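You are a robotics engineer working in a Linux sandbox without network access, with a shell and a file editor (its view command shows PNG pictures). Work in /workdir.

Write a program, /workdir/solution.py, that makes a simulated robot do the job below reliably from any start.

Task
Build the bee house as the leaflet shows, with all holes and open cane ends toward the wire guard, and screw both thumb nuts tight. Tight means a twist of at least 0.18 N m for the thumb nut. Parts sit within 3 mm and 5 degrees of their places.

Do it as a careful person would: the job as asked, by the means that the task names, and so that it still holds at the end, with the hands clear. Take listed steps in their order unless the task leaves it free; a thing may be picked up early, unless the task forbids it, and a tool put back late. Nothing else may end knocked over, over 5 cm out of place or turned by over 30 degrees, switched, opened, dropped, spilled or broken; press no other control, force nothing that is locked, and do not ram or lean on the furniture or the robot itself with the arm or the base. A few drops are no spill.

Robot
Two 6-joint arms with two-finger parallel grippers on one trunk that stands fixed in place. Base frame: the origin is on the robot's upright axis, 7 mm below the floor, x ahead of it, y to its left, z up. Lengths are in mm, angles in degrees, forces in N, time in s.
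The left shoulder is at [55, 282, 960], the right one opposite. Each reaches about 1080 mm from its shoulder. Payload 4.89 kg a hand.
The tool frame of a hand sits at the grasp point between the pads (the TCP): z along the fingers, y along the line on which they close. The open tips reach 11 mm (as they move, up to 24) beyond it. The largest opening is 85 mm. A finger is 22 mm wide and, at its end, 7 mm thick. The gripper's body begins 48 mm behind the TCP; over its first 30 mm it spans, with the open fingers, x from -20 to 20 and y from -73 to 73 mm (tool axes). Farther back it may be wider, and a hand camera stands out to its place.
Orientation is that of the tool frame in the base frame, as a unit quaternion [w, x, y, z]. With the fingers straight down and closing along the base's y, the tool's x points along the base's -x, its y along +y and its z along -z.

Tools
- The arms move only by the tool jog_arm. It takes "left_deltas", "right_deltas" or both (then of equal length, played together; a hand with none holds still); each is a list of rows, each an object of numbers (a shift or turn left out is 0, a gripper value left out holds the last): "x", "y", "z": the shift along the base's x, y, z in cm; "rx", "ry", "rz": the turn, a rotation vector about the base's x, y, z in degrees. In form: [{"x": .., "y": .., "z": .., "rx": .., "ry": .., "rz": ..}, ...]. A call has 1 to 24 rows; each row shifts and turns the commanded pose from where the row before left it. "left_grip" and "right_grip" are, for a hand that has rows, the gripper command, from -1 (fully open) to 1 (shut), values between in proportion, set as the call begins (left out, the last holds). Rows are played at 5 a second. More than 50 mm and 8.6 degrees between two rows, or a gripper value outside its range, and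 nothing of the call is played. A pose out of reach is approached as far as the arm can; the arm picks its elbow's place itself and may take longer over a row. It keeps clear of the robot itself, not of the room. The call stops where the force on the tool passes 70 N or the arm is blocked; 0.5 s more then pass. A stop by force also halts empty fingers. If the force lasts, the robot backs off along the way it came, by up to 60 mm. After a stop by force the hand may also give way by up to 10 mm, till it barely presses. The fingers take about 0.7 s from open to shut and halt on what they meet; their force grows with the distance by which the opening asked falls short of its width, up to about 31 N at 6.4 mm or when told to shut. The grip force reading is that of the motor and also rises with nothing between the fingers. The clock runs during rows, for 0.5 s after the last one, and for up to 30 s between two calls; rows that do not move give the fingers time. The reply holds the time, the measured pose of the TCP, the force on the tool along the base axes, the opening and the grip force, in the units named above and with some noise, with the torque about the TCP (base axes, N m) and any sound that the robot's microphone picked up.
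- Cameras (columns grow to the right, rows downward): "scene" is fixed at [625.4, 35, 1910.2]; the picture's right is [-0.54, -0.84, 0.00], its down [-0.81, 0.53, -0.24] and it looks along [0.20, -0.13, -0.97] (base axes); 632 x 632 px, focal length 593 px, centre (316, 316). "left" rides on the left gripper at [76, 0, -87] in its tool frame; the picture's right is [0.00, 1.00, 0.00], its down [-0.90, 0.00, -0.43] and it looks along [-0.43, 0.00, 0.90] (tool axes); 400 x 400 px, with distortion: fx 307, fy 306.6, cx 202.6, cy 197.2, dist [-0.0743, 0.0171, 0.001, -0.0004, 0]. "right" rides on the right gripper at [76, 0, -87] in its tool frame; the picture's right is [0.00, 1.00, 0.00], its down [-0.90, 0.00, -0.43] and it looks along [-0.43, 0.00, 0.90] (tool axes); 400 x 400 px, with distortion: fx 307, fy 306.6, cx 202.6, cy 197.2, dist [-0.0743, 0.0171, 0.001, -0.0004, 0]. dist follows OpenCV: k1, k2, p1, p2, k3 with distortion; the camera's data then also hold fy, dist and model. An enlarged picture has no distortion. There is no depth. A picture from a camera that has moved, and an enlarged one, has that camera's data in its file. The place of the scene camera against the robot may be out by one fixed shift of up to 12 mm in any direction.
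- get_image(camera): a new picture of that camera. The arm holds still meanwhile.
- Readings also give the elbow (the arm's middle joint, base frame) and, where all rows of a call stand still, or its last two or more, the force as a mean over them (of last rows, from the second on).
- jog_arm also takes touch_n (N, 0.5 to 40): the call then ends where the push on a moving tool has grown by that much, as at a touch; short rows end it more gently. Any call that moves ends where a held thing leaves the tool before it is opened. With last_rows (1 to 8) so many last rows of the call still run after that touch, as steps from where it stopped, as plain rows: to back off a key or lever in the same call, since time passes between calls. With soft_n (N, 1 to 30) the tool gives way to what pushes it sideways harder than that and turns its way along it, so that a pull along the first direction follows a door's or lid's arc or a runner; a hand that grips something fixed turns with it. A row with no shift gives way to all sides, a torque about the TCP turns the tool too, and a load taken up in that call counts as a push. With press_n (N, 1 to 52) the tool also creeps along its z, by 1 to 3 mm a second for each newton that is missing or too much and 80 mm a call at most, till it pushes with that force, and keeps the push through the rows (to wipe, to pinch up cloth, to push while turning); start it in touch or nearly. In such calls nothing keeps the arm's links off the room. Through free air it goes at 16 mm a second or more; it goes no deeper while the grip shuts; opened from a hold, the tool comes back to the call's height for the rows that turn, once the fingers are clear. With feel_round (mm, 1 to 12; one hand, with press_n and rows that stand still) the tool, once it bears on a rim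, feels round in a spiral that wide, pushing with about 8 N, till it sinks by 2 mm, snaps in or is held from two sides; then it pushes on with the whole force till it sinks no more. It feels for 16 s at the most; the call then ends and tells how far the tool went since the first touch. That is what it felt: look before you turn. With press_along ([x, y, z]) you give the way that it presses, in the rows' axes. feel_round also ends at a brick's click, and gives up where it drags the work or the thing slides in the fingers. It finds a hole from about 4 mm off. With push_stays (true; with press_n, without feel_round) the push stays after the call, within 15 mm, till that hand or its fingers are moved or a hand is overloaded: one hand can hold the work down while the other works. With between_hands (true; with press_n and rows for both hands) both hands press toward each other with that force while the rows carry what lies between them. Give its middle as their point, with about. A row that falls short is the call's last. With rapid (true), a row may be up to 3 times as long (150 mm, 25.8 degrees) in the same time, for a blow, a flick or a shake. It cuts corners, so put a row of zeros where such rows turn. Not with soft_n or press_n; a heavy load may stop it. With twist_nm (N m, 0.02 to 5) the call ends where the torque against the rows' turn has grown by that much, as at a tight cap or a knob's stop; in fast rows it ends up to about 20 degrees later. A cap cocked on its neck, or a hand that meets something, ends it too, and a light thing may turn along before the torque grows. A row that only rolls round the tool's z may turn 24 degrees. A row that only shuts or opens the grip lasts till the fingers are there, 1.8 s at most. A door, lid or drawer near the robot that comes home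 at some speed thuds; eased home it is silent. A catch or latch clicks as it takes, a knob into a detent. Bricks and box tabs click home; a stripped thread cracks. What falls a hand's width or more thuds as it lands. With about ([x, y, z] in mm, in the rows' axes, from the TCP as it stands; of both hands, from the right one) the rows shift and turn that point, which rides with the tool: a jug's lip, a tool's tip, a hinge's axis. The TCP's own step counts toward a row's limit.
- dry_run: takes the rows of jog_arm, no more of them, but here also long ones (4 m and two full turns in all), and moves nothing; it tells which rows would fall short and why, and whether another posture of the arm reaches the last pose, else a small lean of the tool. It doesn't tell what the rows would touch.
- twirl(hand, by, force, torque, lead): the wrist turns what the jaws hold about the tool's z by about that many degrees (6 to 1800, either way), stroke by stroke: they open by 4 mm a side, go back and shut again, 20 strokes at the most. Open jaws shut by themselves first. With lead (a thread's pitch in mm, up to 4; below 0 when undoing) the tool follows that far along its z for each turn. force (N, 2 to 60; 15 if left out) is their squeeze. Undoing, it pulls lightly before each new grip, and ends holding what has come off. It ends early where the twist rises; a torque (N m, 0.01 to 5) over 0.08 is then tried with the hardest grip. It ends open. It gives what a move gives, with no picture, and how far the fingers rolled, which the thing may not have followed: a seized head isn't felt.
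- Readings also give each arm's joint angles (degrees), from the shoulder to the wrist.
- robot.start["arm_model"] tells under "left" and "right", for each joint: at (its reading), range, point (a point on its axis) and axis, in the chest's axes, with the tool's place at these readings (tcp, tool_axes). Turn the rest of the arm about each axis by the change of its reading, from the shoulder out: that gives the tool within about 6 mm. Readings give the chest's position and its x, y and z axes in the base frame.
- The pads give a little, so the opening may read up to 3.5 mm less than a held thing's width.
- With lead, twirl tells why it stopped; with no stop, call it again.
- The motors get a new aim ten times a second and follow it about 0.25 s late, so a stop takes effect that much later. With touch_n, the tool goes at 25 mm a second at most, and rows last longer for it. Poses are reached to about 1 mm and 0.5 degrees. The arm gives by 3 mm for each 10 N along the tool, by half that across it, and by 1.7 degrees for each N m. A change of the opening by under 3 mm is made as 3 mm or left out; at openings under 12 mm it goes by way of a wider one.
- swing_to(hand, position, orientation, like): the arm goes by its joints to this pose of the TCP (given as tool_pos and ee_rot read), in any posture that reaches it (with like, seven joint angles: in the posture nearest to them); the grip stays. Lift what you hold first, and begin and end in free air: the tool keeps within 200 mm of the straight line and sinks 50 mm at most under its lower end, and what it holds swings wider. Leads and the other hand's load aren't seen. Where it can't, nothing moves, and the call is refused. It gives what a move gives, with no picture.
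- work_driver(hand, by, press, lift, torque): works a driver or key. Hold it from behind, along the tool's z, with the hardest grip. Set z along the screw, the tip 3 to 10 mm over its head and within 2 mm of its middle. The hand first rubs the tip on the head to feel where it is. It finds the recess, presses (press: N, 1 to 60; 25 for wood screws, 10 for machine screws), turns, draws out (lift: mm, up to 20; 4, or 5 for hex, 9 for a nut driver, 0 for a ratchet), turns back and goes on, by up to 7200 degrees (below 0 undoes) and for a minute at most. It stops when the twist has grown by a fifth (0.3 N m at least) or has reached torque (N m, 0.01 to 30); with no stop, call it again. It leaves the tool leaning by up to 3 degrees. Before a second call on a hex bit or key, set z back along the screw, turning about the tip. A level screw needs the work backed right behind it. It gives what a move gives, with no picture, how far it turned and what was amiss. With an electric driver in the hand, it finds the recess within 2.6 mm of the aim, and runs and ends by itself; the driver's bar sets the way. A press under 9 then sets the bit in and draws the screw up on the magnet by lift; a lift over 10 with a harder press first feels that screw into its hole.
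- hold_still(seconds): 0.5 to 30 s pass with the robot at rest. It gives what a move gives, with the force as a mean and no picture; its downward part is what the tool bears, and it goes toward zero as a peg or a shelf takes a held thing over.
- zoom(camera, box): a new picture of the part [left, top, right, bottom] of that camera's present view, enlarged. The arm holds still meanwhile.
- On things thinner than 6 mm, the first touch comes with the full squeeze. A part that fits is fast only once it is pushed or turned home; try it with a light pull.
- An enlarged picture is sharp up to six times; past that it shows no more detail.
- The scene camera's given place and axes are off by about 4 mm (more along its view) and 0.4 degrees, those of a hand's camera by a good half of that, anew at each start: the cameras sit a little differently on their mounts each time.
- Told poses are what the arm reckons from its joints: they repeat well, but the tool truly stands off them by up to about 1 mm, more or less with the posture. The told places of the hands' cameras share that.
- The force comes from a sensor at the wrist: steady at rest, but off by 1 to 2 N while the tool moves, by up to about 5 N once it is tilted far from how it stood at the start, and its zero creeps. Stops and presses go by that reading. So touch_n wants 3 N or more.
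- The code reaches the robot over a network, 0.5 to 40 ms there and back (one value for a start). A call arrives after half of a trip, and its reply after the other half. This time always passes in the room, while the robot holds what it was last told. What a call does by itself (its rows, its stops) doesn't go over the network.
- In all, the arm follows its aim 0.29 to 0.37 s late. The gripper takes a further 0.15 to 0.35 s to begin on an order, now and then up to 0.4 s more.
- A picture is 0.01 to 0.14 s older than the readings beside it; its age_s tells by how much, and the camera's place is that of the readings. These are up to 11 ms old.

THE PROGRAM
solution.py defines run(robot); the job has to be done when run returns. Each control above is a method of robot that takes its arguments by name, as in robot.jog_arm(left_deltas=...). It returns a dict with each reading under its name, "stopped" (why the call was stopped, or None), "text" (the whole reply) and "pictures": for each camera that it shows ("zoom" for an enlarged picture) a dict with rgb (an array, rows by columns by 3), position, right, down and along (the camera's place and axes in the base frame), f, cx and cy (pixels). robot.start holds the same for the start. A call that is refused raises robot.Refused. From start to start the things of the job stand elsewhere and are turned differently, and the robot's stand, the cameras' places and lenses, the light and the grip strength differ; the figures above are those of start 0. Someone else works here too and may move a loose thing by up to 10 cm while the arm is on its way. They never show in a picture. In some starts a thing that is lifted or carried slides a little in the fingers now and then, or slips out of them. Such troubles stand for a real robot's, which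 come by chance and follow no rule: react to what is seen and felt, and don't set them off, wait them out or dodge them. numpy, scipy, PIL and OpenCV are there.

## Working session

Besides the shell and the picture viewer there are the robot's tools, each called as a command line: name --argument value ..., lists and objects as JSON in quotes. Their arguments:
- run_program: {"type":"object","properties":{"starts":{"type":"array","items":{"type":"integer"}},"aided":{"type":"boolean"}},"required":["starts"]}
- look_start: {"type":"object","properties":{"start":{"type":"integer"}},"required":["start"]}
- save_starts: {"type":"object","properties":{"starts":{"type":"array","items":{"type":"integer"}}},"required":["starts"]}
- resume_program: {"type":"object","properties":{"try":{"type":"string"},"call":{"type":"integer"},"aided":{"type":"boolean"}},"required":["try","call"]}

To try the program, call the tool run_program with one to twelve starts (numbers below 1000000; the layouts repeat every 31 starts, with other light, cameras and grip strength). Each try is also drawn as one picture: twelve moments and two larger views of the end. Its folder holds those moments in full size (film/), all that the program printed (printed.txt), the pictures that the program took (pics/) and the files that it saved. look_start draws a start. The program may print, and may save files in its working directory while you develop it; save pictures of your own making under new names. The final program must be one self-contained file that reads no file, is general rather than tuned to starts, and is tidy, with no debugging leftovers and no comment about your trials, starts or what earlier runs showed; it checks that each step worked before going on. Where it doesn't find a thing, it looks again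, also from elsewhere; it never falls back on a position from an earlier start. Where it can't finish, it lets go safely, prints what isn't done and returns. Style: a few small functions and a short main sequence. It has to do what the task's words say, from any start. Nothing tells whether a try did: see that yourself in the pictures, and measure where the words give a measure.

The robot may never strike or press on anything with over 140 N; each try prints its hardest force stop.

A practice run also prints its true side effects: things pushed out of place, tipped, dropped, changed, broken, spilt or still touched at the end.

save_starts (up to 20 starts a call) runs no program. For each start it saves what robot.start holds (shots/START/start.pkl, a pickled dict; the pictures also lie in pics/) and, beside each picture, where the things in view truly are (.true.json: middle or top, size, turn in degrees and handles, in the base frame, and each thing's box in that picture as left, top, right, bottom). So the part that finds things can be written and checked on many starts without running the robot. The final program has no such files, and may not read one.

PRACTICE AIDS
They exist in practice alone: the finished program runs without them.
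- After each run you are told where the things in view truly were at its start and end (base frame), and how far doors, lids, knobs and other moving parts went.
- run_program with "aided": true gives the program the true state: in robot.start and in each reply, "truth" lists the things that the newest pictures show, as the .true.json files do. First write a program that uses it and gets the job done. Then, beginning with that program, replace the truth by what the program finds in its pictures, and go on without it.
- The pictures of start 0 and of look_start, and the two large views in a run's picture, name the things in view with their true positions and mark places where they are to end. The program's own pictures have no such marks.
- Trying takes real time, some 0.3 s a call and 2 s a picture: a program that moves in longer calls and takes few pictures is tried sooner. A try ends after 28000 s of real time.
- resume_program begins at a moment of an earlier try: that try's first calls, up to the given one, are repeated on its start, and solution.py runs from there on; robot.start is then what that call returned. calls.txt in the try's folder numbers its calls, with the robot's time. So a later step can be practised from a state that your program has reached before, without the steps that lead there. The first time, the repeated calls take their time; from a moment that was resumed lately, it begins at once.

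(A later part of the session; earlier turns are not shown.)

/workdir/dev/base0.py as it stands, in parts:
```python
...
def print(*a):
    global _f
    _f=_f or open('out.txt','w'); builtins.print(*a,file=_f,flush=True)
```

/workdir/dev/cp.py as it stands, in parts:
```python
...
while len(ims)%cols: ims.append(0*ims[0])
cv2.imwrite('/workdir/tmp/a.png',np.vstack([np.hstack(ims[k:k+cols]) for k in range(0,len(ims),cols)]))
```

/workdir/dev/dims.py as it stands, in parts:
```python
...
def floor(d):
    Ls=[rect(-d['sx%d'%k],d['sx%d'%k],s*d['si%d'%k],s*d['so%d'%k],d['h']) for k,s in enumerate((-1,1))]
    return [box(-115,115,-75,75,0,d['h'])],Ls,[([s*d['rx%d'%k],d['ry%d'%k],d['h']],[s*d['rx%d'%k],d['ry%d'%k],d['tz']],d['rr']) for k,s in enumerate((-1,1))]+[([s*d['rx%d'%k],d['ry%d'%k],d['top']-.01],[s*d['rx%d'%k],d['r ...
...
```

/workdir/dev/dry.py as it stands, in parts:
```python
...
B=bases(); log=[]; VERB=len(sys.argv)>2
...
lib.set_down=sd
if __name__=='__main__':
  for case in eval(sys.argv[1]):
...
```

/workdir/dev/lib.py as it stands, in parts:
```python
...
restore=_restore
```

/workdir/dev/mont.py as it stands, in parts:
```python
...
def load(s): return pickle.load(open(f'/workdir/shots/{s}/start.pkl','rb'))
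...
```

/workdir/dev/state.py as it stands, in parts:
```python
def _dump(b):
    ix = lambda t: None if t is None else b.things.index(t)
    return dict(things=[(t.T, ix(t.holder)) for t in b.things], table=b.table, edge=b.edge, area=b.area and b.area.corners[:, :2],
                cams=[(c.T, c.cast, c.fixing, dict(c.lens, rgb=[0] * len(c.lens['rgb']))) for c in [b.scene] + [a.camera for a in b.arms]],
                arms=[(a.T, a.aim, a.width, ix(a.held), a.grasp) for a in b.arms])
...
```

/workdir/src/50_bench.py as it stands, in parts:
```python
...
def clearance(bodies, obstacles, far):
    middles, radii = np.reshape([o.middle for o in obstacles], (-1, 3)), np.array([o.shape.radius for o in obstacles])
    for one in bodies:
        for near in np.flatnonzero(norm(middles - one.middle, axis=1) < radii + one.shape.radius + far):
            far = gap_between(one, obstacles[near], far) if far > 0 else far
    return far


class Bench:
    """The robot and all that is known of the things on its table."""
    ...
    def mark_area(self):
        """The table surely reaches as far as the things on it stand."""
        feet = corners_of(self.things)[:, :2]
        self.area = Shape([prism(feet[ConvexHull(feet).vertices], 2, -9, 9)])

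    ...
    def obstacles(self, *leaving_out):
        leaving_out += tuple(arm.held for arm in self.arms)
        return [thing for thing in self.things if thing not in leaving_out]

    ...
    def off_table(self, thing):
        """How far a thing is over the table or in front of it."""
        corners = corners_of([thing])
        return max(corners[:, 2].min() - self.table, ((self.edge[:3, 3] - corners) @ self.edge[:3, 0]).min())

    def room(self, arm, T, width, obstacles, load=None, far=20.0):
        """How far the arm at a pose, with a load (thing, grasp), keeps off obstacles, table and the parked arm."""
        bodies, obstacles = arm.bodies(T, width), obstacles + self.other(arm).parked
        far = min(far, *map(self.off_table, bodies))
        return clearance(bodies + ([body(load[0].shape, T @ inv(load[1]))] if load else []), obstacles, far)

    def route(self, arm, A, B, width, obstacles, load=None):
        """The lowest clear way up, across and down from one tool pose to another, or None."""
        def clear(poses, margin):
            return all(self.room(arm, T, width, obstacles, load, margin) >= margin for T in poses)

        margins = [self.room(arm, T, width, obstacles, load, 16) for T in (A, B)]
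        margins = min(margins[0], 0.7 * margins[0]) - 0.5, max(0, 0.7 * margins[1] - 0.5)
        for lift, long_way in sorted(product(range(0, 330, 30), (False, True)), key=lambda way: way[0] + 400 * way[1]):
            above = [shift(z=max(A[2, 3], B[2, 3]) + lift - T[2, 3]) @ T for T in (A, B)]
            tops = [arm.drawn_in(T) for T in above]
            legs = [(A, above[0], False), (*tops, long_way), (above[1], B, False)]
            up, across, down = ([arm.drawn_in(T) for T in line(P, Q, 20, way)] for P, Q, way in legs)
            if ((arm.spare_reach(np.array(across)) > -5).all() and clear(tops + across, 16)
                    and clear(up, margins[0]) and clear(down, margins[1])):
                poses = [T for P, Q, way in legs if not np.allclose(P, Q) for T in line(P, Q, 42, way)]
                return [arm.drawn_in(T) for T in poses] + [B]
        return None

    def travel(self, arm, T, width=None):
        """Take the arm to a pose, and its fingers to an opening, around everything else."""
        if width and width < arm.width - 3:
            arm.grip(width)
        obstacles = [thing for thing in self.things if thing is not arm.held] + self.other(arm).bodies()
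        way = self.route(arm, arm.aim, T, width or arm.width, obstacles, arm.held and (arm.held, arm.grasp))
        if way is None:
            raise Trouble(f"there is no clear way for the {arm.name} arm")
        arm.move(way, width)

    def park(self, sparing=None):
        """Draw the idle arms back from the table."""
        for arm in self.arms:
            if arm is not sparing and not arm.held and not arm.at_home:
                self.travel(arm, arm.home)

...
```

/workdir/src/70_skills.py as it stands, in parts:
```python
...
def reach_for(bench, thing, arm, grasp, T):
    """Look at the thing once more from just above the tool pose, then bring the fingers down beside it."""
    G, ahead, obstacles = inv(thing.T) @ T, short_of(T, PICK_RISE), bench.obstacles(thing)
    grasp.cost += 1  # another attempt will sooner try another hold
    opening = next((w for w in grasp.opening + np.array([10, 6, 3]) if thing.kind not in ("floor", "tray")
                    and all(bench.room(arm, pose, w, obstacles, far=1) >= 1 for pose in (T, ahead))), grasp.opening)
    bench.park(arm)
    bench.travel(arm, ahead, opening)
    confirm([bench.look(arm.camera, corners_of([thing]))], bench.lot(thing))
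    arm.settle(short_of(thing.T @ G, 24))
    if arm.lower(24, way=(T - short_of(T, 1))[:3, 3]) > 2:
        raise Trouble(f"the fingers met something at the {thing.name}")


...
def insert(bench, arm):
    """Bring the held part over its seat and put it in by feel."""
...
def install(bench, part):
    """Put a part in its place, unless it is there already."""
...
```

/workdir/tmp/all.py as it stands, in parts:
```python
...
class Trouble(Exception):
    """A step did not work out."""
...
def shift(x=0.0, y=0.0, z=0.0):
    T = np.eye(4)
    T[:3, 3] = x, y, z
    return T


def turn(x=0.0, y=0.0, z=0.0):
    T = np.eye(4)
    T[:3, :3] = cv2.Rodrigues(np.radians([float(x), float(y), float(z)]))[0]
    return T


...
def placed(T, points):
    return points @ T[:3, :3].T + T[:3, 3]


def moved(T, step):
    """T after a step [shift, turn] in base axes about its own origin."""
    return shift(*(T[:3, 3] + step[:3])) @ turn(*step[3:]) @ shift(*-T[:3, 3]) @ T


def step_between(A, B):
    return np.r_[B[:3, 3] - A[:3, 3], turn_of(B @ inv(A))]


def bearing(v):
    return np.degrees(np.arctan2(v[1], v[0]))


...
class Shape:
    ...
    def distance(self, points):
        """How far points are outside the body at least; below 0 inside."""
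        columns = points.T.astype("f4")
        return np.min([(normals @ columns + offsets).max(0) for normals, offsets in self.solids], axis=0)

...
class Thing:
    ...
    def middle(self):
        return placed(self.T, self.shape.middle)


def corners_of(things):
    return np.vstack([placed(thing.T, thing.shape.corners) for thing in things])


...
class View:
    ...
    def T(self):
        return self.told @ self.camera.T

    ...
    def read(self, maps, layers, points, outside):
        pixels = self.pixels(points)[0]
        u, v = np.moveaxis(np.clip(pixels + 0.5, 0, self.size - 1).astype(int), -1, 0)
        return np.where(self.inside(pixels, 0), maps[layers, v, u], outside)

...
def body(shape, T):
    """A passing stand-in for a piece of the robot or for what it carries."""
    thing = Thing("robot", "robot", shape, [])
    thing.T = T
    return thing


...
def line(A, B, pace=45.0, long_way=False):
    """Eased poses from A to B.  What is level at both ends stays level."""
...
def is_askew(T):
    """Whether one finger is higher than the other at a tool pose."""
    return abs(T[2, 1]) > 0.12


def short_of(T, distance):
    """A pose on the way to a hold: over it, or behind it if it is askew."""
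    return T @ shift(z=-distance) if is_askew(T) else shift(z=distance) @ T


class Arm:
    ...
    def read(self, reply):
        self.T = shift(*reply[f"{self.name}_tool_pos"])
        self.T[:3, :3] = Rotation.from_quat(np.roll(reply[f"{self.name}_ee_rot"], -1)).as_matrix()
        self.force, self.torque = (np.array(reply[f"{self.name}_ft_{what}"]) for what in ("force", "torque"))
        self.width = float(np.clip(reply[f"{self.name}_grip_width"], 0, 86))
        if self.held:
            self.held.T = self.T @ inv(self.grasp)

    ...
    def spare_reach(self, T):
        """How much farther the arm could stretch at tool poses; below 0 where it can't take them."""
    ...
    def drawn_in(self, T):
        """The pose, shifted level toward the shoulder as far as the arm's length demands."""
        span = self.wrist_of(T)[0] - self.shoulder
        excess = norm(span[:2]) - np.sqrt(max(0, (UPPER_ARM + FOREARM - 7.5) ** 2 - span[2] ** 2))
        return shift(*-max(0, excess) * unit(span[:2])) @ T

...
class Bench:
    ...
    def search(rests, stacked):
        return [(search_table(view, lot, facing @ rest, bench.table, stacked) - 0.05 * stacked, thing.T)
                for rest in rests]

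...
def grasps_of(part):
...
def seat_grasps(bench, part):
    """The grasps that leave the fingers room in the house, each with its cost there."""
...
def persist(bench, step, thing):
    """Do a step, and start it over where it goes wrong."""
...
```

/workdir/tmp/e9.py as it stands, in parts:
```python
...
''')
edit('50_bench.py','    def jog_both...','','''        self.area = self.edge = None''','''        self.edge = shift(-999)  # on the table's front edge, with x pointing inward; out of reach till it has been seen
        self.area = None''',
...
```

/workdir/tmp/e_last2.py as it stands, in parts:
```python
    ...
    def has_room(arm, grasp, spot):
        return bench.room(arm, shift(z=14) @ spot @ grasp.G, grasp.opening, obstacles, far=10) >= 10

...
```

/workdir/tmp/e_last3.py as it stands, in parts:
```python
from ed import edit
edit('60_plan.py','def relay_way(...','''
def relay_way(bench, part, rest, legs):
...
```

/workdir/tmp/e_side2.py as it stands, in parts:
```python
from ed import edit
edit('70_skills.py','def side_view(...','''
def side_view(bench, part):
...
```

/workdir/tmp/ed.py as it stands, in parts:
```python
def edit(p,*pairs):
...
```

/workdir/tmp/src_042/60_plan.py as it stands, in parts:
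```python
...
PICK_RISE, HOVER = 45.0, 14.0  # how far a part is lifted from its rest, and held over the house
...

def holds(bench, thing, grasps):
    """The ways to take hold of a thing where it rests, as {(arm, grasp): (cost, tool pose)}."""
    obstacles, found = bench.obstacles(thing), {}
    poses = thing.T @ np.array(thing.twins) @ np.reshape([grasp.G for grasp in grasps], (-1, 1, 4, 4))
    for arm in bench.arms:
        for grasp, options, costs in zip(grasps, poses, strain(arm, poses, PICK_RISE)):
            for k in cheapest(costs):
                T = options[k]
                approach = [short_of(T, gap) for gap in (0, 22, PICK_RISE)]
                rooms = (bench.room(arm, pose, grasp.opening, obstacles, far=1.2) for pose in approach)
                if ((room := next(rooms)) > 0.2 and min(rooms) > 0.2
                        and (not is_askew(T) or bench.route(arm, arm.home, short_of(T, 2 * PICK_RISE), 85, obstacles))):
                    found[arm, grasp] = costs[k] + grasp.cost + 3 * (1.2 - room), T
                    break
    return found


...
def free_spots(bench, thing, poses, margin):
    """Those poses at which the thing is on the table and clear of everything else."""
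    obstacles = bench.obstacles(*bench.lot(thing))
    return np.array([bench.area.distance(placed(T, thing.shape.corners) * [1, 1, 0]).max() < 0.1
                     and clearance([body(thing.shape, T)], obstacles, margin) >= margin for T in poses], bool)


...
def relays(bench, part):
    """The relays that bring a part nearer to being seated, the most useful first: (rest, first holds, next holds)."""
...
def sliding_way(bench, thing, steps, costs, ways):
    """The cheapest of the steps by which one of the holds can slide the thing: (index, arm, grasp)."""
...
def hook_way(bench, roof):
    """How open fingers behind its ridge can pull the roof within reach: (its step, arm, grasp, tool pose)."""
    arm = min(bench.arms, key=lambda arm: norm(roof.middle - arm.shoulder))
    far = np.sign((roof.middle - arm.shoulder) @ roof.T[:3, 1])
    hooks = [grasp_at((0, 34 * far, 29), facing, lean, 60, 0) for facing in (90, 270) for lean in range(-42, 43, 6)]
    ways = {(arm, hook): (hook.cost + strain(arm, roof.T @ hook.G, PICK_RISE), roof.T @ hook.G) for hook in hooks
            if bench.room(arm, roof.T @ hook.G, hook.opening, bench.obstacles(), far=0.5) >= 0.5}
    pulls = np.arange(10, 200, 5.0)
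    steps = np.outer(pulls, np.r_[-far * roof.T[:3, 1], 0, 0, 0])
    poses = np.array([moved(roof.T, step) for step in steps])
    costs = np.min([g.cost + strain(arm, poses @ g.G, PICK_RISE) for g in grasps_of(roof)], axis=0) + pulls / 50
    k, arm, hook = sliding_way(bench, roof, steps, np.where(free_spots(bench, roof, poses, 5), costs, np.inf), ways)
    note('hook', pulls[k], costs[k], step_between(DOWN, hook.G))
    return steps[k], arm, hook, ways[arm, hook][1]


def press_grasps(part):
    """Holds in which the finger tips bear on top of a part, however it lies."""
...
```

```bash
cd /workdir && cat > dev/dry2.py <<'E'
# dry2.py "seeds" [v] : planner alone, with parts dropped and moved at random
from dry import *
import dry, lib, traceback
def edge(b):
    feet=b.area.corners; best=None
    for yaw in np.arange(-14,15,1.):
        W=turn(z=yaw); u=feet@W[:3,0]; v=feet@W[:3,1]; a=np.ptp(u)*np.ptp(v)
        if best is None or a<best[0]: best=a,W@shift(u.min()-35)
    return best[1]
lib.find_table_edge=edge
def free(b,t,T,m): 
    E=edge(b); c=placed(T,t.shape.middle)
    return (c-E[:3,3])@E[:3,0]>25 and b.area.distance(c[None]*[1,1,0])[0]<40 and clearance([body(t.shape,T)],b.obstacles(t),m)>=m
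_tr=Bench.travel; S=dict(n=0,ev=[])
def travel(s,arm,T,width=None):
    A=arm.aim; t=arm.held; _tr(s,arm,T,width)
    if t and S['n']<1 and rng.random()<(0.2 if t.kind=='cane' else 0.6):
        S['n']+=1; u=rng.random(); P=moved(A,u*step_between(A,T))@inv(arm.grasp); arm.held=None
        rest={'panel':t.rests[-1]}.get(t.kind,t.rests[0])
        if t.kind=='block' and rng.random()<.3: rest=t.rests[rng.integers(1,4)]
        if t.kind=='nut' and rng.random()<.3: rest=t.rests[2]
        R0=turn(z=bearing(P[:3,0])+rng.normal()*20+180*(t.kind=='panel' and rng.random()<.5))@rest; c=placed(P,t.shape.middle)
        for r in np.arange(10,400,1.):
            Q=shift(*(c[:2]+rng.normal(size=2)*r*.5-placed(R0,t.shape.middle)[:2]),s.table)@R0
            if free(s,t,Q,1): break
        t.T=Q; S['ev'].append('drop'); raise Trouble('slipped')
Bench.travel=travel
_rf=lib.reach_for
def reach_for(b,t,*a):
    if t in b.parts and not t.holder and S['n']<1 and b.off_table(t)<5 and rng.random()<.3:
        for _ in range(50):
            ang=rng.uniform(0,7); r=rng.uniform(30,100); Q=moved(t.T,np.r_[r*np.cos(ang),r*np.sin(ang),0,0,0,rng.uniform(-25,25)])
            if free(b,t,Q,8): S['n']+=1; t.T=Q; S['ev'].append('move'); raise Trouble('moved')
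    _rf(b,t,*a)
lib.reach_for=reach_for
if __name__=='__main__':
  for seed in eval(sys.argv[1]):
    rng=np.random.default_rng(seed); k=seed%31; table=rng.uniform(730,750)
    t0=time.time(); b=dry.b=Bench(R); restore(b,B[k]); dry.near=near=[30,'']; dry.now=now=['']
    for t in b.things: t.T=shift(z=table-b.table)@t.T
    b.table=table; b.mark_area()
    for a in b.arms: a.T=a.aim=a.home; a.held=None
    out=[]
    for i,(st,t) in enumerate([(place_floor,b.floor),*product([install],b.parts)]):
        now[0]=t.name; S['n']=0; S['ev']=[]; log.clear(); rng=np.random.default_rng([seed,i])
        try: persist(b,st,t); res='ok'
        except Exception as e:
            res='FAIL' if isinstance(e,Trouble) else 'CRASH '+traceback.format_exc()[-600:]
            pickle.dump(lib._dump(b),open(f'/workdir/tmp/fail_{seed}_{i}.pkl','wb'))
            for a in b.arms: a.T=a.aim=a.home; a.held=None
            pos=step_between(shift(z=b.table),t.T).round(); res+=f' {pos}'
            t.T=b.floor.T@t.seat; t.holder=b.floor
        tr=[str(a[2]) for a in log if a[0]=='TROUBLE' and str(a[2]) not in('slipped','moved')]
        if S['ev'] or res!='ok': print(seed,i,t.name,*S['ev'],res,''.join(a[0][0] for a in log if a[0] in('relay','hook'))+'D'*sum(a[0]=='drag' for a in log),len(tr) or '',*set(tr),flush=True)
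    print(seed,'END near %.0f %s'%tuple(near),'%.0fs'%(time.time()-t0),flush=True)
    grasps_of.cache_clear(); seat_grasps.cache_clear()
E
sleep 200; tail -n 4 tmp/dry_base.txt; tail -n 5 tmp/dry_fix.txt; cd dev;  export OMP_NUM_THREADS=1 OPENBLAS_NUM_THREADS=1; (python dry2.py "range(0,31,2)" > ../tmp/d2a.txt 2>&1 &); (python dry2.py "range(1,31,2)" > ../tmp/d2b.txt 2>&1 &); sleep 350; cat ../tmp/d2a.txt ../tmp/d2b.txt
```

```text
(27, 740, 0, 0, 0) ok floor [0. 0. 0.] near 30  [] 41s
(28, 740, 0, 0, 0) ok floor [0. 0. 0.] near 30  ['relay back panel'] 37s
(29, 740, 0, 0, 0) ok floor [-33. -22. -12.] near 30  ['relay thin cane', 'relay back panel', 'hook 30.0'] 39s
(30, 740, 0, 0, 0) ok floor [0. 0. 0.] near 30  ['relay back panel'] 47s
(26, 740, 0, 0, 0) ok floor [-11.   0.  12.] near 30  ['relay thin cane'] 48s
(27, 740, 0, 0, 0) ok floor [0. 0. 0.] near 30  [] 43s
(28, 740, 0, 0, 0) ok floor [0. 0. 0.] near 30  ['relay back panel'] 37s
(29, 740, 0, 0, 0) ok floor [-33. -22. -12.] near 30  ['relay thin cane', 'relay back panel', 'hook 30.0'] 40s
(30, 740, 0, 0, 0) ok floor [0. 0. 0.] near 30  ['relay back panel'] 47s
0 1 green tray drop ok  
0 2 drilled block move ok  
0 4 yellow tray drop ok rr 
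0 7 thick cane drop ok  
0 14 thin cane move ok r 
0 18 thumb nut drop ok rr 
0 19 thumb nut move ok  
0 END near 30  53s
2 3 drilled block drop ok r 
2 7 thick cane drop ok  
2 8 thick cane drop ok  
2 9 blue tray drop ok  
2 14 thin cane drop ok r 
2 15 wire guard drop ok D 
2 16 back panel drop ok rD 
2 18 thumb nut move ok  
2 19 thumb nut drop ok  
2 END near 30  83s
4 1 green tray drop ok  
4 3 drilled block drop ok  
4 4 yellow tray move ok  
4 9 blue tray drop ok  
4 11 thin cane drop ok  
4 12 thin cane drop ok r 
4 15 wire guard drop ok rD 
4 16 back panel drop ok rD 
4 17 roof drop ok h 
4 19 thumb nut drop ok  
4 END near 30  90s
6 2 drilled block drop ok  
6 3 drilled block drop ok  
6 4 yellow tray drop ok r 
6 7 thick cane drop ok  
6 9 blue tray move ok  
6 13 thin cane drop ok  
6 15 wire guard drop ok D 
6 16 back panel move ok r 
6 17 roof drop ok  
6 18 thumb nut drop ok rr 
6 19 thumb nut move ok  
6 END near 30  85s
8 1 green tray drop ok  
8 2 drilled block drop ok  
8 3 drilled block drop ok  
8 4 yellow tray drop ok  
8 7 thick cane drop ok  
8 8 thick cane drop ok  
8 9 blue tray move ok  
1 2 drilled block drop ok  
1 3 drilled block move ok  
1 4 yellow tray drop ok r 
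1 6 thick cane drop ok  
1 9 blue tray drop ok  
1 11 thin cane drop ok  
1 16 back panel drop ok D 
1 17 roof drop ok  
1 18 thumb nut move ok  
1 END near 30  69s
3 1 green tray move ok  
3 2 drilled block move ok  
3 3 drilled block move ok  
3 4 yellow tray drop ok  
3 5 thick cane drop ok  
3 9 blue tray drop ok  
3 15 wire guard drop ok rD 
3 17 roof move ok  
3 18 thumb nut drop FAIL [ 987.   40.    0.   -0.   -0. -152.] DDDDD 5 there is no clear way for the right arm
3 19 thumb nut move ok  
3 END near 23 wire guard 96s
5 1 green tray drop ok  
5 2 drilled block move ok  
5 3 drilled block drop ok  
5 4 yellow tray move ok r 
5 10 thin cane drop ok r 
5 15 wire guard drop ok D 
5 16 back panel drop ok D 
5 17 roof drop ok  
```

```bash
sleep 575; cd /workdir; cat tmp/d2a.txt tmp/d2b.txt | grep -v "ok r* *$\|ok r*D *$\|ok hr* *$"
```

```text
0 END near 30  53s
2 END near 30  83s
4 END near 30  90s
6 END near 30  85s
8 19 thumb nut drop FAIL [ 924. -230.   15.  148. -102.    0.] rrrrr 5 there is no clear way for the right arm
8 END near 30  111s
10 17 roof move FAIL [1023. -368.   -0.    0.   -0.  -84.] hr 5 there is no way to bring the roof within reach
10 END near 30  72s
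12 6 thick cane drop FAIL [ 997.   24.    9.   -0.   -0. -165.]  5 there is no way to bring the thick cane within reach
12 END near 30  54s
14 13 thin cane drop FAIL [1013.  -27.    6.    0.    0.  -37.]  5 there is no way to bring the thin cane within reach
14 15 wire guard drop FAIL [ 862. -283.    4.   90.   -5.   -5.] DDDDDDDDDDDDDDDDDDDDDDDDD 5 the wire guard stays out of reach
14 END near 30  134s
16 END near 30  83s
18 END near 30  89s
1 END near 30  69s
3 18 thumb nut drop FAIL [ 987.   40.    0.   -0.   -0. -152.] DDDDD 5 there is no clear way for the right arm
3 END near 23 wire guard 96s
```

```bash
sleep 560; cd /workdir; cat tmp/d2a.txt tmp/d2b.txt | grep -v "ok r* *$\|ok r*D *$\|ok hr* *$\|END near 30"; cat tmp/d2a.txt tmp/d2b.txt | grep -v END | awk '{k=$3; if($4!="drop"&&$4!="move")k=k" "$4; e=($0~/ drop /)?"drop":"move"; n[k" "e]++; if($0~/FAIL|CRASH/)f[k" "e]++} END{for(k in n)print k,f[k]+0"/"n[k]}' | sort; grep -c END tmp/d2?.txt
```

```text
8 19 thumb nut drop FAIL [ 924. -230.   15.  148. -102.    0.] rrrrr 5 there is no clear way for the right arm
10 17 roof move FAIL [1023. -368.   -0.    0.   -0.  -84.] hr 5 there is no way to bring the roof within reach
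12 6 thick cane drop FAIL [ 997.   24.    9.   -0.   -0. -165.]  5 there is no way to bring the thick cane within reach
14 13 thin cane drop FAIL [1013.  -27.    6.    0.    0.  -37.]  5 there is no way to bring the thin cane within reach
14 15 wire guard drop FAIL [ 862. -283.    4.   90.   -5.   -5.] DDDDDDDDDDDDDDDDDDDDDDDDD 5 the wire guard stays out of reach
22 16 back panel drop ok rDD 
3 18 thumb nut drop FAIL [ 987.   40.    0.   -0.   -0. -152.] DDDDD 5 there is no clear way for the right arm
3 END near 23 wire guard 96s
back panel drop 0/11
back panel move 0/2
blue tray drop 0/7
blue tray move 0/6
drilled block drop 0/19
drilled block move 0/13
green tray drop 0/10
green tray move 0/3
roof drop 0/9
roof move 1/7
thick cane drop 1/13
thin cane drop 1/15
thin cane move 0/1
thumb nut drop 2/12
thumb nut move 0/15
wire guard drop 1/10
yellow tray drop 0/12
yellow tray move 0/5
tmp/d2a.txt:16
tmp/d2b.txt:2
```

```bash
cd /workdir; ps aux | grep dry2 | head; tail -5 tmp/d2b.txt; free -m
```

```text
agent    16614  0.0  0.0   4320  2648 ?        S    02:25   0:00 grep dry2
5 4 yellow tray move ok r 
5 10 thin cane drop ok r 
5 15 wire guard drop ok D 
5 16 back panel drop ok D 
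5 17 roof drop ok  
               total        used        free      shared  buff/cache   available
Mem:            3984         471        3434          13         351        3513
Swap:              0           0           0
```

```bash
cd /workdir; kill -INT 16455; sleep 2; tail -40 tmp/d2b.txt; ps aux | grep -c "dry2"
```

```text
1 2 drilled block drop ok  
1 3 drilled block move ok  
1 4 yellow tray drop ok r 
1 6 thick cane drop ok  
1 9 blue tray drop ok  
1 11 thin cane drop ok  
1 16 back panel drop ok D 
1 17 roof drop ok  
1 18 thumb nut move ok  
1 END near 30  69s
3 1 green tray move ok  
3 2 drilled block move ok  
3 3 drilled block move ok  
3 4 yellow tray drop ok  
3 5 thick cane drop ok  
3 9 blue tray drop ok  
3 15 wire guard drop ok rD 
3 17 roof move ok  
3 18 thumb nut drop FAIL [ 987.   40.    0.   -0.   -0. -152.] DDDDD 5 there is no clear way for the right arm
3 19 thumb nut move ok  
3 END near 23 wire guard 96s
5 1 green tray drop ok  
5 2 drilled block move ok  
5 3 drilled block drop ok  
5 4 yellow tray move ok r 
5 10 thin cane drop ok r 
5 15 wire guard drop ok D 
5 16 back panel drop ok D 
5 17 roof drop ok  
2
```

```bash
cd /workdir; kill 16455; cd dev; export OMP_NUM_THREADS=1 OPENBLAS_NUM_THREADS=1; (python dry2.py "range(7,31,2)" > ../tmp/d2c.txt 2>&1 &);  sed -i 's/^import dry, lib, traceback/import dry, lib, traceback, faulthandler/; s/^        now\[0\]=t.name; S/        faulthandler.dump_traceback_later(150,exit=True); now[0]=t.name; S/' dry2.py; python dry2.py "[5]" v 2>&1 | tail -30
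```

```text
direct wire guard left 2.6 [ -7.92   0.   118.67   0.   -36.     0.  ]
TROUBLE wire guard slipped [784.88   1.62 750.6 ]
drag wire guard left [-201.1   206.18    0.     -0.     -0.    -15.66] 1.0
direct wire guard right 1.6 [  5.48   0.   119.24   0.    24.     0.  ]
5 15 wire guard drop ok D 
direct back panel left 8.0 [-57.92   0.   118.67   0.   -36.     0.  ]
TROUBLE back panel slipped [946.48  70.93 750.6 ]
drag back panel left [-367.     59.57    0.     -0.      0.    -37.9 ] 0.7692307692307693
direct back panel right 6.6 [ 14.98   0.   116.95   0.   -48.     0.  ]
5 16 back panel drop ok D 
direct roof right 1.0 [-0.    0.   53.23  0.    0.    0.  ]
TROUBLE roof slipped [ 905.92 -464.51  767.1 ]
direct roof right 1.2 [  0.    -0.    53.23   0.     0.   180.  ]
5 17 roof drop ok  
Timeout (0:02:30)!
Thread 0x00007f1a3295a780 (most recent call first):
  File "/workdir/tmp/all.py", line 126 in distance
  File "/workdir/tmp/all.py", line 874 in gap_between
  File "/workdir/tmp/all.py", line 884 in clearance
  File "/workdir/tmp/all.py", line 938 in room
  File "/workdir/tmp/all.py", line 943 in <genexpr>
  File "/workdir/tmp/all.py", line 943 in clear
  File "/workdir/tmp/all.py", line 952 in route
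  File "/workdir/tmp/all.py", line 1399 in relay_way
  File "/workdir/tmp/all.py", line 1660 in bring_near
  File "/workdir/tmp/all.py", line 1688 in fetch
  File "/workdir/tmp/all.py", line 1834 in install
  File "/workdir/tmp/all.py", line 1920 in persist
  File "/workdir/dev/dry2.py", line 46 in <module>
```

```bash
cd /workdir/tmp; python - <<'E'
from ed import edit
edit('60_plan.py', '''                approach = [short_of(T, gap) for gap in (0, 22, PICK_RISE)]
                rooms = (bench.room(arm, pose, grasp.opening, obstacles, far=1.2) for pose in approach)
                if ((room := next(rooms)) > 0.2 and min(rooms) > 0.2
                        and (not is_askew(T) or bench.route(arm, arm.home, short_of(T, 2 * PICK_RISE), 85, obstacles))):
''', '''                room = bench.room(arm, T, grasp.opening, obstacles, far=1.2)
                if room > 0.2 and has_access(bench, arm, T, grasp.opening, obstacles):
''','''def holds(bench, thing, grasps):
''','''def has_access(bench, arm, T, width, obstacles):
    """Whether the hand can get to a tool pose from the free air over the things."""
    gaps = np.arange(1, 3 if is_askew(T) else 9) * PICK_RISE / 2
    return (all(bench.room(arm, arm.drawn_in(short_of(T, gap)), width, obstacles, far=1) > 0.2 for gap in gaps)
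            and (not is_askew(T) or bench.route(arm, arm.home, short_of(T, 2 * PICK_RISE), 85, obstacles)))


def holds(bench, thing, grasps):
''')
E
cat > ../dev/top.py <<'E'
from dry import *
def top(b,mark=None,S=.45):
    im=np.full((int(900*S),int(1700*S),3),255,'u1'); px=lambda p:np.c_[(850-p[:,1])*S,(1300-p[:,0])*S].astype('i4')
    cv2.polylines(im,[cv2.convexHull(px(b.area.corners))],True,(200,200,200))
    for t in b.things:
        cv2.polylines(im,[cv2.convexHull(px(corners_of([t])))],True,(255,0,0) if t is mark else (0,0,0),1,cv2.LINE_AA)
        if t.kind in('holder','floor','roof'): cv2.putText(im,t.name,tuple(px(t.middle[None])[0]-[20,0]),0,.4,(0,0,255))
    return im
def failed(seed,i):
    b=Bench(R); restore(b,pickle.load(open(f'/workdir/tmp/fail_{seed}_{i}.pkl','rb'))); return b,b.parts[i-1]
if __name__=='__main__':
    ims=[]
    for a in sys.argv[1:]:
        im=top(*failed(*map(int,a.split(':')))); cv2.putText(im,a,(5,20),0,.7,(0,128,0),2); ims.append(im)
    ims+=[ims[0]*0]*(len(ims)%2)
    cv2.imwrite('/workdir/tmp/a.png',np.vstack([np.hstack(ims[i:i+2]) for i in range(0,len(ims),2)])[...,::-1])
E
cd ../dev; python top.py 3:18 8:19 10:17 12:6 14:13 14:15; grep -v "ok r* *$\|ok r*D *$\|ok hr* *$" ../tmp/d2c.txt
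```

```text
7 11 thin cane drop FAIL [ 964.    9.    6.   -0.   -0. -125.]  5 there is no way to bring the thin cane within reach
7 END near 30  65s
9 1 green tray drop FAIL [1175.  107.    0.    0.    0.  -42.]  5 there is no way to bring the green tray within reach
9 13 thin cane drop FAIL [ 910. -138.    6.   -0.   -0.  -92.]  5 there is no way to bring the thin cane within reach
9 END near 30  61s
11 12 thin cane drop FAIL [1025. -140.    6.    0.    0.  -66.]  5 there is no way to bring the thin cane within reach
```

View /workdir/tmp/a.png

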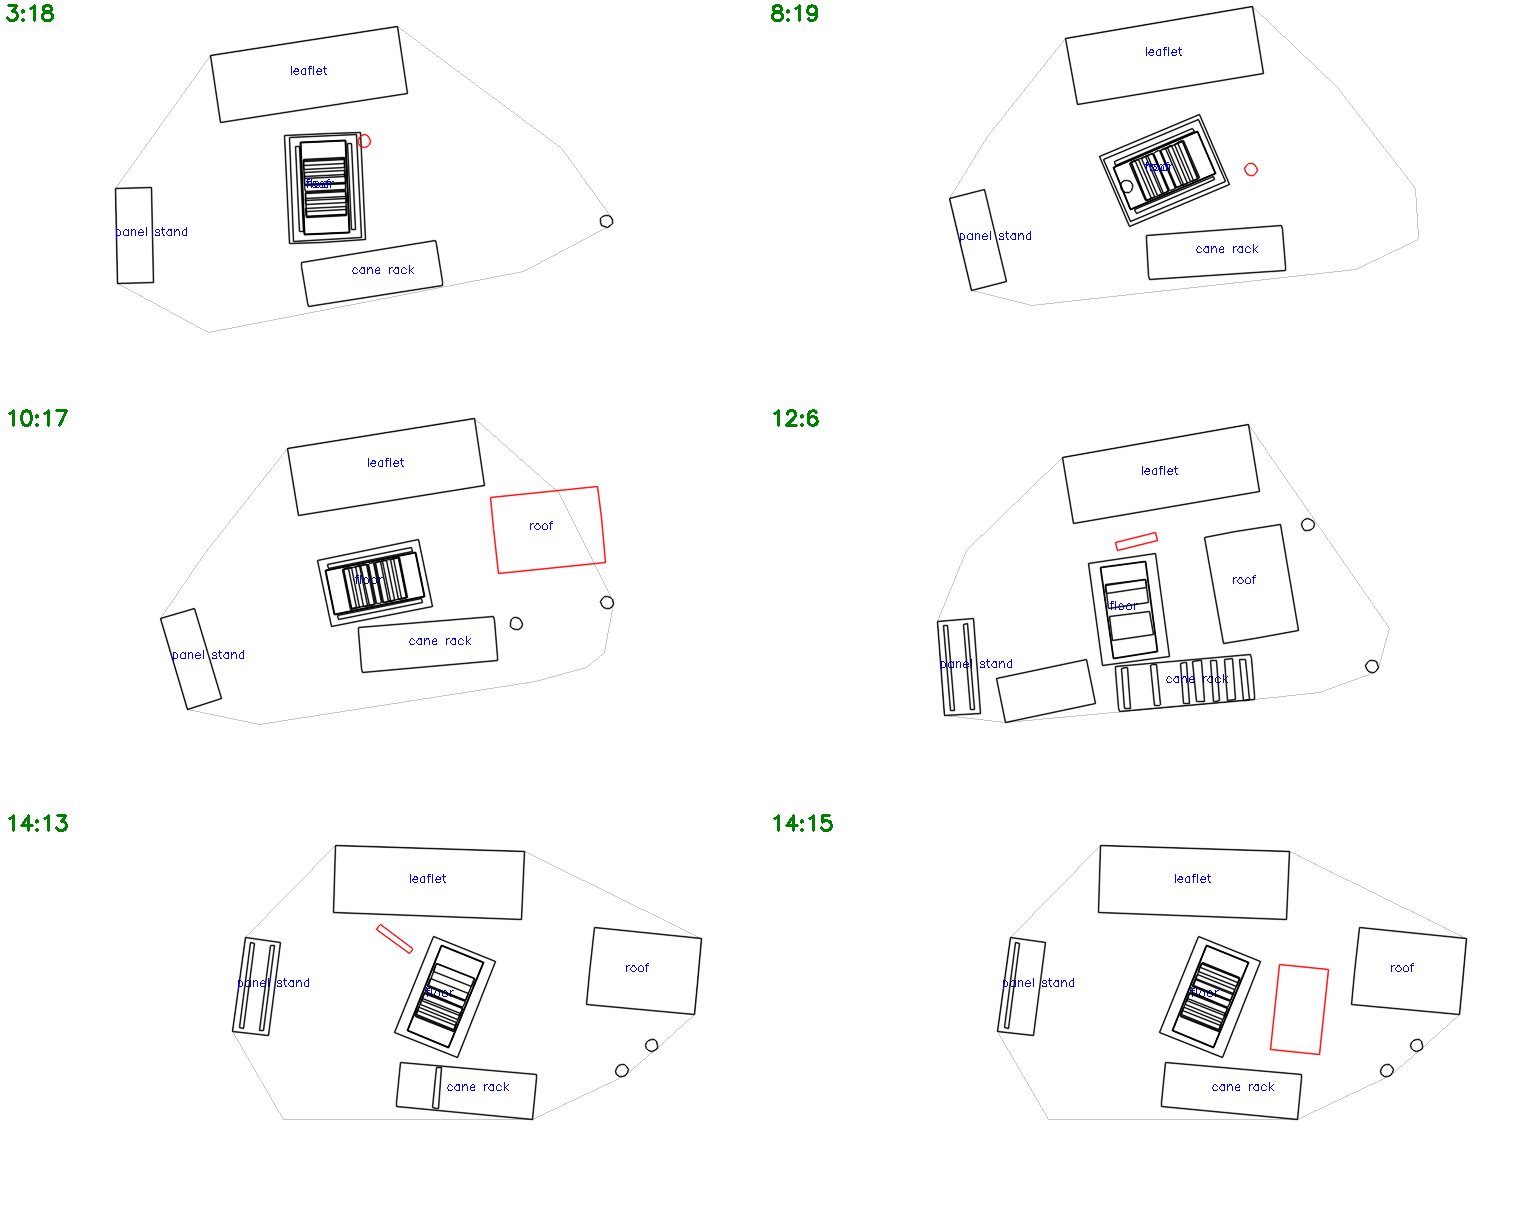

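```bash
cd /workdir/tmp; python - <<'E'
from ed import edit
edit('60_plan.py', 'short_of(T, 2 * PICK_RISE), 85, obstacles)', 'short_of(T, PICK_RISE), width, obstacles)')
E
cat > t.py <<'E'
import sys; sys.path.insert(0,"/workdir/dev")
cases=sys.argv[1:]; sys.argv=['','','v']
from dry2 import *
from top import failed
import dry2, traceback
for c in cases:
    b,t=failed(*map(int,c.split(':'))); dry.b=b; dry.near=[30,'']; dry.now=['']; dry2.S['n']=9; t0=time.time()
    for a in b.arms: a.T=a.aim=a.home; a.held=None; a.width=85
    print('==',c,t.name,'holds',len(holds(b,t,grasps_of(t))),'press',len(holds(b,t,press_grasps(t))),'reachable',sum(a.spare_reach(t.T@g.G)>0 for a in b.arms for g in press_grasps(t)))
    try: install(b,t); print('ok')
    except Trouble as e: print(e,[f.name for f in traceback.extract_tb(e.__traceback__)][2:])
    print('%.0fs'%(time.time()-t0))
E
python t.py 3:18 8:19 10:17 12:6 14:13 7:11 9:13 11:12
```

```text
== 3:18 thumb nut holds 0 press 0 reachable 22
there is no way to bring the thumb nut within reach ['fetch', 'bring_near', 'drag', 'dragging_way', 'sliding_way']
3s
== 8:19 thumb nut holds 0 press 84 reachable 48
relay thumb nut ['right', 'left'] 4.5 [ 680.     30.    750.39   22.4  -115.23 -115.23]
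there is no clear way for the right arm ['fetch', 'bring_near', 'pick', 'reach_for', 'reach_for', 'travel', 'travel']
5s
== 10:17 roof holds 0 press 46 reachable 23
there is no way to bring the roof within reach ['fetch', 'bring_near', 'hook_way', 'sliding_way']
1s
== 12:6 thick cane holds 0 press 0 reachable 20
there is no way to bring the thick cane within reach ['fetch', 'bring_near', 'drag', 'dragging_way', 'sliding_way']
0s
== 14:13 thin cane holds 0 press 0 reachable 12
there is no way to bring the thin cane within reach ['fetch', 'bring_near', 'drag', 'dragging_way', 'sliding_way']
1s
== 7:11 thin cane holds 0 press 0 reachable 26
there is no way to bring the thin cane within reach ['fetch', 'bring_near', 'drag', 'dragging_way', 'sliding_way']
1s
== 9:13 thin cane holds 0 press 12 reachable 59
there is no way to bring the thin cane within reach ['fetch', 'bring_near', 'drag', 'dragging_way', 'sliding_way']
1s
== 11:12 thin cane holds 0 press 2 reachable 12
there is no way to bring the thin cane within reach ['fetch', 'bring_near', 'drag', 'dragging_way', 'sliding_way']
1s
```

```bash
cd /workdir/tmp; python - <<'E'
from ed import edit
edit('60_plan.py', '''    k, arm, hook = sliding_way(bench, roof, steps, np.where(free_spots(bench, roof, poses, 5), costs, np.inf), ways)
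''','''    on_table = bench.area.distance(poses[:, :3, 3] * [1, 1, 0]) < 0.1
    k, arm, hook = sliding_way(bench, roof, steps, np.where(on_table, costs, np.inf), ways)
''')
E
python t.py 10:17
cat > t2.py <<'E'
import sys; sys.path.insert(0,"/workdir/dev")
from top import *
b,t=failed(8,19)
for a in b.arms: a.T=a.aim=a.home; a.held=None; a.width=85
for rest,*legs in relays(b,t):
    for (arm,g),(c,T) in legs[0].items():
        B_=short_of(T,45)
        print(arm.name,round(c,1),is_askew(T),vec(T),[[round(b.room(arm,shift(z=z)@B_,w,o,far=16)) for z in range(0,200,30)] for w,o in((g.opening,b.obstacles(t)),(g.opening+10,b.things))],[bool(b.route(arm,arm.home,B_,w,b.things)) for w in(g.opening,g.opening+10)])
E
python t2.py | head -20;  grep -v "ok r* *$\|ok r*D *$\|ok hr* *$" ../tmp/d2c.txt
```

```text
== 10:17 roof holds 0 press 46 reachable 23
hook 70.0 2.2073552757899684 [ -0.    29.95  51.04  23.51 -23.51  87.75]
relay roof ['right', 'left'] 4.4 [800.   240.   749.12   0.     0.    40.  ]
direct roof left 2.3 [-20.18   0.    55.66   0.   -24.     0.  ]
ok
6s
right 4.1 False [ 912.3  -234.45  762.45  -24.81  133.12   10.28] [[13, 8, 16, 16, 16, 16, 16], [13, 5, 16, 16, 16, 16, 16]] [False, False]
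right 4.1 False [ 915.28 -233.3   765.12  -26.64  142.91    8.4 ] [[5, 7, 16, 16, 16, 16, 16], [5, 3, 16, 16, 16, 16, 16]] [True, False]
right 4.5 False [ 922.18 -238.86  765.12 -116.33  -99.56  -36.68] [[16, 16, 16, 16, 16, 16, 16], [16, 16, 16, 16, 16, 16, 16]] [True, True]
right 4.5 False [ 921.68 -242.02  762.45 -109.56  -93.77  -45.38] [[16, 16, 16, 16, 16, 16, 16], [16, 16, 16, 16, 16, 16, 16]] [True, True]
7 11 thin cane drop FAIL [ 964.    9.    6.   -0.   -0. -125.]  5 there is no way to bring the thin cane within reach
7 END near 30  65s
9 1 green tray drop FAIL [1175.  107.    0.    0.    0.  -42.]  5 there is no way to bring the green tray within reach
9 13 thin cane drop FAIL [ 910. -138.    6.   -0.   -0.  -92.]  5 there is no way to bring the thin cane within reach
9 END near 30  61s
11 12 thin cane drop FAIL [1025. -140.    6.    0.    0.  -66.]  5 there is no way to bring the thin cane within reach
```

```bash
cd /workdir/tmp; pkill -f dry2.py; python - <<'E'
from ed import edit
edit('60_plan.py', 'def has_access(...', '''def access(bench, arm, T, width, obstacles):
    """How much room the hand has on its way from free air to a tool pose, up to 5 mm."""
    if is_askew(T) and not bench.route(arm, arm.home, short_of(T, PICK_RISE), width, obstacles):
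        return 0.0
    gaps = np.arange(1, 3 if is_askew(T) else 9) * PICK_RISE / 2
    return min(bench.room(arm, arm.drawn_in(short_of(T, gap)), width, obstacles, far=5) for gap in gaps)
''','''                if room > 0.2 and has_access(bench, arm, T, grasp.opening, obstacles):
                    found[arm, grasp] = costs[k] + grasp.cost + 3 * (1.2 - room), T
''','''                if room > 0.2 and (way_in := access(bench, arm, T, grasp.opening, obstacles)) > 0.2:
                    found[arm, grasp] = costs[k] + grasp.cost + 3 * (1.2 - room) + 0.6 * (5 - way_in), T
''')
edit('70_skills.py','''    G, ahead, obstacles = inv(thing.T) @ T, short_of(T, PICK_RISE), bench.obstacles(thing)
''','''    def has_room(width):
        return bench.room(arm, T, width, obstacles, far=1) >= 1 and access(bench, arm, T, width, obstacles) > 2

    G, obstacles = inv(thing.T) @ T, bench.obstacles(thing)
''','''    opening = next((w for w in grasp.opening + np.array([10, 6, 3]) if thing.kind not in ("floor", "tray")
                    and all(bench.room(arm, pose, w, obstacles, far=1) >= 1 for pose in (T, ahead))), grasp.opening)
    bench.park(arm)
    bench.travel(arm, ahead, opening)
''','''    wider = [] if thing.kind in ("floor", "tray") else grasp.opening + np.array([10, 6, 3])
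    bench.park(arm)
    bench.travel(arm, short_of(T, PICK_RISE), next(filter(has_room, wider), grasp.opening))
''')
edit('50_bench.py','''    def route(self, arm, A, B, width, obstacles, load=None):
        """The lowest clear way up, across and down from one tool pose to another, or None."""
''','''    def route(self, arm, A, B, width, obstacles, load=None, care=16.0):
        """The lowest clear way up, across and down from one tool pose to another, or None.

        Up and down it keeps most of the room that its ends have, as far as care goes."""
''','margins = [self.room(arm, T, width, obstacles, load, 16) for T in (A, B)]','margins = [self.room(arm, T, width, obstacles, load, care) for T in (A, B)]',
'''        way = self.route(arm, arm.aim, T, width or arm.width, obstacles, arm.held and (arm.held, arm.grasp))
''','''        way = self.route(arm, arm.aim, T, width or arm.width, obstacles, arm.held and (arm.held, arm.grasp), care=1)
''')
E
python t.py 8:19 10:17; sed -n '/def route/,/def park/p' ../src/50_bench.py
```

```text
== 8:19 thumb nut holds 0 press 84 reachable 48
relay thumb nut ['right', 'right'] 4.6 [ 710.   -450.    750.39   81.23   45.96   45.96]
relay thumb nut ['right', 'right'] 6.0 [ 770.   -480.    736.54    0.      0.     23.  ]
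direct thumb nut right 1.2 [ -1.36  -5.07  29.82  15.69 -20.45  73.83]
ok
17s
== 10:17 roof holds 0 press 46 reachable 23
hook 70.0 2.2073552757899684 [ -0.    29.95  51.04  23.51 -23.51  87.75]
relay roof ['right', 'left'] 4.4 [800.   240.   749.12   0.     0.    40.  ]
direct roof left 2.3 [-20.18   0.    55.66   0.   -24.     0.  ]
ok
5s
    def route(self, arm, A, B, width, obstacles, load=None, care=16.0):
        """The lowest clear way up, across and down from one tool pose to another, or None.

        Up and down it keeps most of the room that its ends have, as far as care goes."""
        def clear(poses, margin):
            return all(self.room(arm, T, width, obstacles, load, margin) >= margin for T in poses)

        margins = [self.room(arm, T, width, obstacles, load, care) for T in (A, B)]
        margins = min(margins[0], 0.7 * margins[0]) - 0.5, max(0, 0.7 * margins[1] - 0.5)
        for lift, long_way in sorted(product(range(0, 330, 30), (False, True)), key=lambda way: way[0] + 400 * way[1]):
            above = [shift(z=max(A[2, 3], B[2, 3]) + lift - T[2, 3]) @ T for T in (A, B)]
            tops = [arm.drawn_in(T) for T in above]
            legs = [(A, above[0], False), (*tops, long_way), (above[1], B, False)]
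            up, across, down = ([arm.drawn_in(T) for T in line(P, Q, 20, way)] for P, Q, way in legs)
            if ((arm.spare_reach(np.array(across)) > -5).all() and clear(tops + across, 16)
                    and clear(up, margins[0]) and clear(down, margins[1])):
                poses = [T for P, Q, way in legs if not np.allclose(P, Q) for T in line(P, Q, 42, way)]
                return [arm.drawn_in(T) for T in poses] + [B]
        return None

    def travel(self, arm, T, width=None):
        """Take the arm to a pose, and its fingers to an opening, around everything else."""
        if width and width < arm.width - 3:
            arm.grip(width)
        obstacles = [thing for thing in self.things if thing is not arm.held] + self.other(arm).bodies()
        way = self.route(arm, arm.aim, T, width or arm.width, obstacles, arm.held and (arm.held, arm.grasp), care=1)
        if way is None:
            raise Trouble(f"there is no clear way for the {arm.name} arm")
        arm.move(way, width)

    def park(self, sparing=None):
```

```bash
cd /workdir/tmp; python - <<'E'
from ed import edit
edit('50_bench.py','''            if ((arm.spare_reach(np.array(across)) > -5).all() and clear(tops + across, 16)
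                    and clear(up, margins[0]) and clear(down, margins[1])):
                poses = [T for P, Q, way in legs if not np.allclose(P, Q) for T in line(P, Q, 42, way)]
                return [arm.drawn_in(T) for T in poses] + [B]
''','''            if (arm.spare_reach(np.array(across)) > -5).all() and clear(tops + across, 16):
                poses = [arm.drawn_in(T) for P, Q, way in legs if not np.allclose(P, Q) for T in line(P, Q, 42, way)]
                return poses + [B] if clear(up, margins[0]) and clear(down, margins[1]) else None
''')
E
cd ../dev; sed -i 's/dump_traceback_later(150,exit=True)/dump_traceback_later(300)/' dry2.py; export OMP_NUM_THREADS=1 OPENBLAS_NUM_THREADS=1; (python dry2.py "[5,11,*range(13,31,2)]" > ../tmp/d2a.txt 2>&1 &); (python dry2.py "range(31,43)" > ../tmp/d2b.txt 2>&1 &); sleep 570;  cat ../tmp/d2a.txt ../tmp/d2b.txt | grep -v "ok r* *$\|ok r*D *$\|ok hr* *$"
```

```text
5 18 thumb nut drop FAIL [ 795. -280.    0.    0.    0.  -60.]  5 there is no way to bring the thumb nut within reach
5 END near 30  158s
11 12 thin cane drop FAIL [1025. -140.    6.    0.    0.  -66.]  5 there is no way to bring the thin cane within reach
11 END near 30  113s
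13 15 wire guard drop ok DD 
13 18 thumb nut drop FAIL [ 784. -331.   15.  154.   93.   -0.] DDDDD 5 there is no clear way for the right arm
13 END near 30  137s
15 END near 30  94s
31 END near 30  181s
32 15 wire guard drop ok DD 
32 16 back panel drop ok DD 
32 END near 30  122s
33 END near 30  101s
34 END near 30  124s
```

```bash
cd /workdir/dev; sleep 570;  cat ../tmp/d2a.txt ../tmp/d2b.txt | grep -v "ok r* *$\|ok r*D *$\|ok hr* *$"
```

```text
5 18 thumb nut drop FAIL [ 795. -280.    0.    0.    0.  -60.]  5 there is no way to bring the thumb nut within reach
5 END near 30  158s
11 12 thin cane drop FAIL [1025. -140.    6.    0.    0.  -66.]  5 there is no way to bring the thin cane within reach
11 END near 30  113s
13 15 wire guard drop ok DD 
13 18 thumb nut drop FAIL [ 784. -331.   15.  154.   93.   -0.] DDDDD 5 there is no clear way for the right arm
13 END near 30  137s
15 END near 30  94s
17 19 thumb nut drop FAIL [ 820.   38.    0.   -0.   -0. -175.]  5 there is no way to bring the thumb nut within reach
17 END near 30  175s
19 15 wire guard drop ok DD 
19 END near 30  150s
21 15 wire guard drop ok rDD 
21 END near 30  158s
23 END near 30  104s
31 END near 30  181s
32 15 wire guard drop ok DD 
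32 16 back panel drop ok DD 
32 END near 30  122s
33 END near 30  101s
34 END near 30  124s
35 15 wire guard drop ok rDD 
35 END near 30  119s
36 END near 30  100s
37 18 thumb nut drop FAIL [ 747. -377.   15.  147.  104.   -0.]  5 there is no way to bring the thumb nut within reach
37 END near 30  139s
38 END near 30  98s
39 17 roof move ok hhr 
```

```bash
cd /workdir; cat > tmp/t2.py <<'E'
import glob,re,numpy as np
for f in sorted(glob.glob('/workdir/runs/*/out.txt')):
    L=open(f).read().split('\n'); fl=None
    for i,l in enumerate(L):
        num=lambda l:np.array(re.findall(r'-?\d+\.?\d*(?:e-?\d+)?',l.split('[')[-1].split(']')[0]),float)
        if 'inspect floor' in l: fl=num(l)
        if 'TROUBLE' in l and 'slipped' in l and fl is not None and len(fl)==6:
            name=l.split('TROUBLE ')[1].split(' something')[0]; at=num(l); p=None
            for m in L[i+1:i+60]:
                if 'inspect '+name in m: p=num(m)
                if re.search('direct|relay|drag|TROUBLE|seated',m): break
            a=np.radians(fl[5]); R=np.array([[np.cos(a),np.sin(a)],[-np.sin(a),np.cos(a)]])
            if p is not None and len(at)==3 and ('nut' in name or 'cane' in name): print(f.split('/')[3],name,'at',(R@(at[:2]-fl[:2])).round(),round(at[2]-740),'landed',(R@(p[:2]-fl[:2])).round(),round(p[2]))
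E
python tmp/t2.py; cd dev; python top.py 5:18 13:18 17:19 37:18
```

```text
019_start70 thumb nut at [114. -22.] 214 landed [156. -61.] 0
019_start74 thumb nut at [233. 491.] 205 landed [205. 599.] -5
019_start75 thick cane at [   7. -151.] 152 landed [   7. -151.] 15
019_start75 thin cane at [  41. -151.] 159 landed [  19. -154.] 16
023_start75 thick cane at [ -80. -140.] 48 landed [ -81. -140.] 15
023_start79 thumb nut at [-177. -301.] 55 landed [-170. -319.] 0
023_start82 thumb nut at [-388.  -66.] 177 landed [-335. -105.] 15
026_start209 thumb nut at [ 112. -200.] 220 landed [ -24. -194.] 1
026_start209 thumb nut at [ -14. -141.] 62 landed [ -13. -137.] 1
026_start209 thumb nut at [-94.  -3.] 218 landed [-109.    8.] 163
026_start209 thumb nut at [-92.  -1.] 221 landed [-108.    2.] 160
026_start209 thumb nut at [-91.   1.] 226 landed [-112.   -6.] 183
026_start210 thin cane at [-229.  113.] 218 landed [-224.  107.] 15
026_start210 thin cane at [-146.   40.] 217 landed [-111.  110.] 6
026_start210 thumb nut at [-223. -227.] 42 landed [-224. -227.] 0
026_start211 thin cane at [ 161. -138.] 226 landed [ 120. -130.] 13
027_start213 thumb nut at [119. 263.] 214 landed [126. 325.] -1
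027_start216 thin cane at [265. 199.] 223 landed [263. 202.] 7
033_start251 thin cane at [-196.  -95.] 215 landed [-213.  -95.] 13
041_start262 thin cane at [-116. -121.] 172 landed [-229. -173.] 9
```

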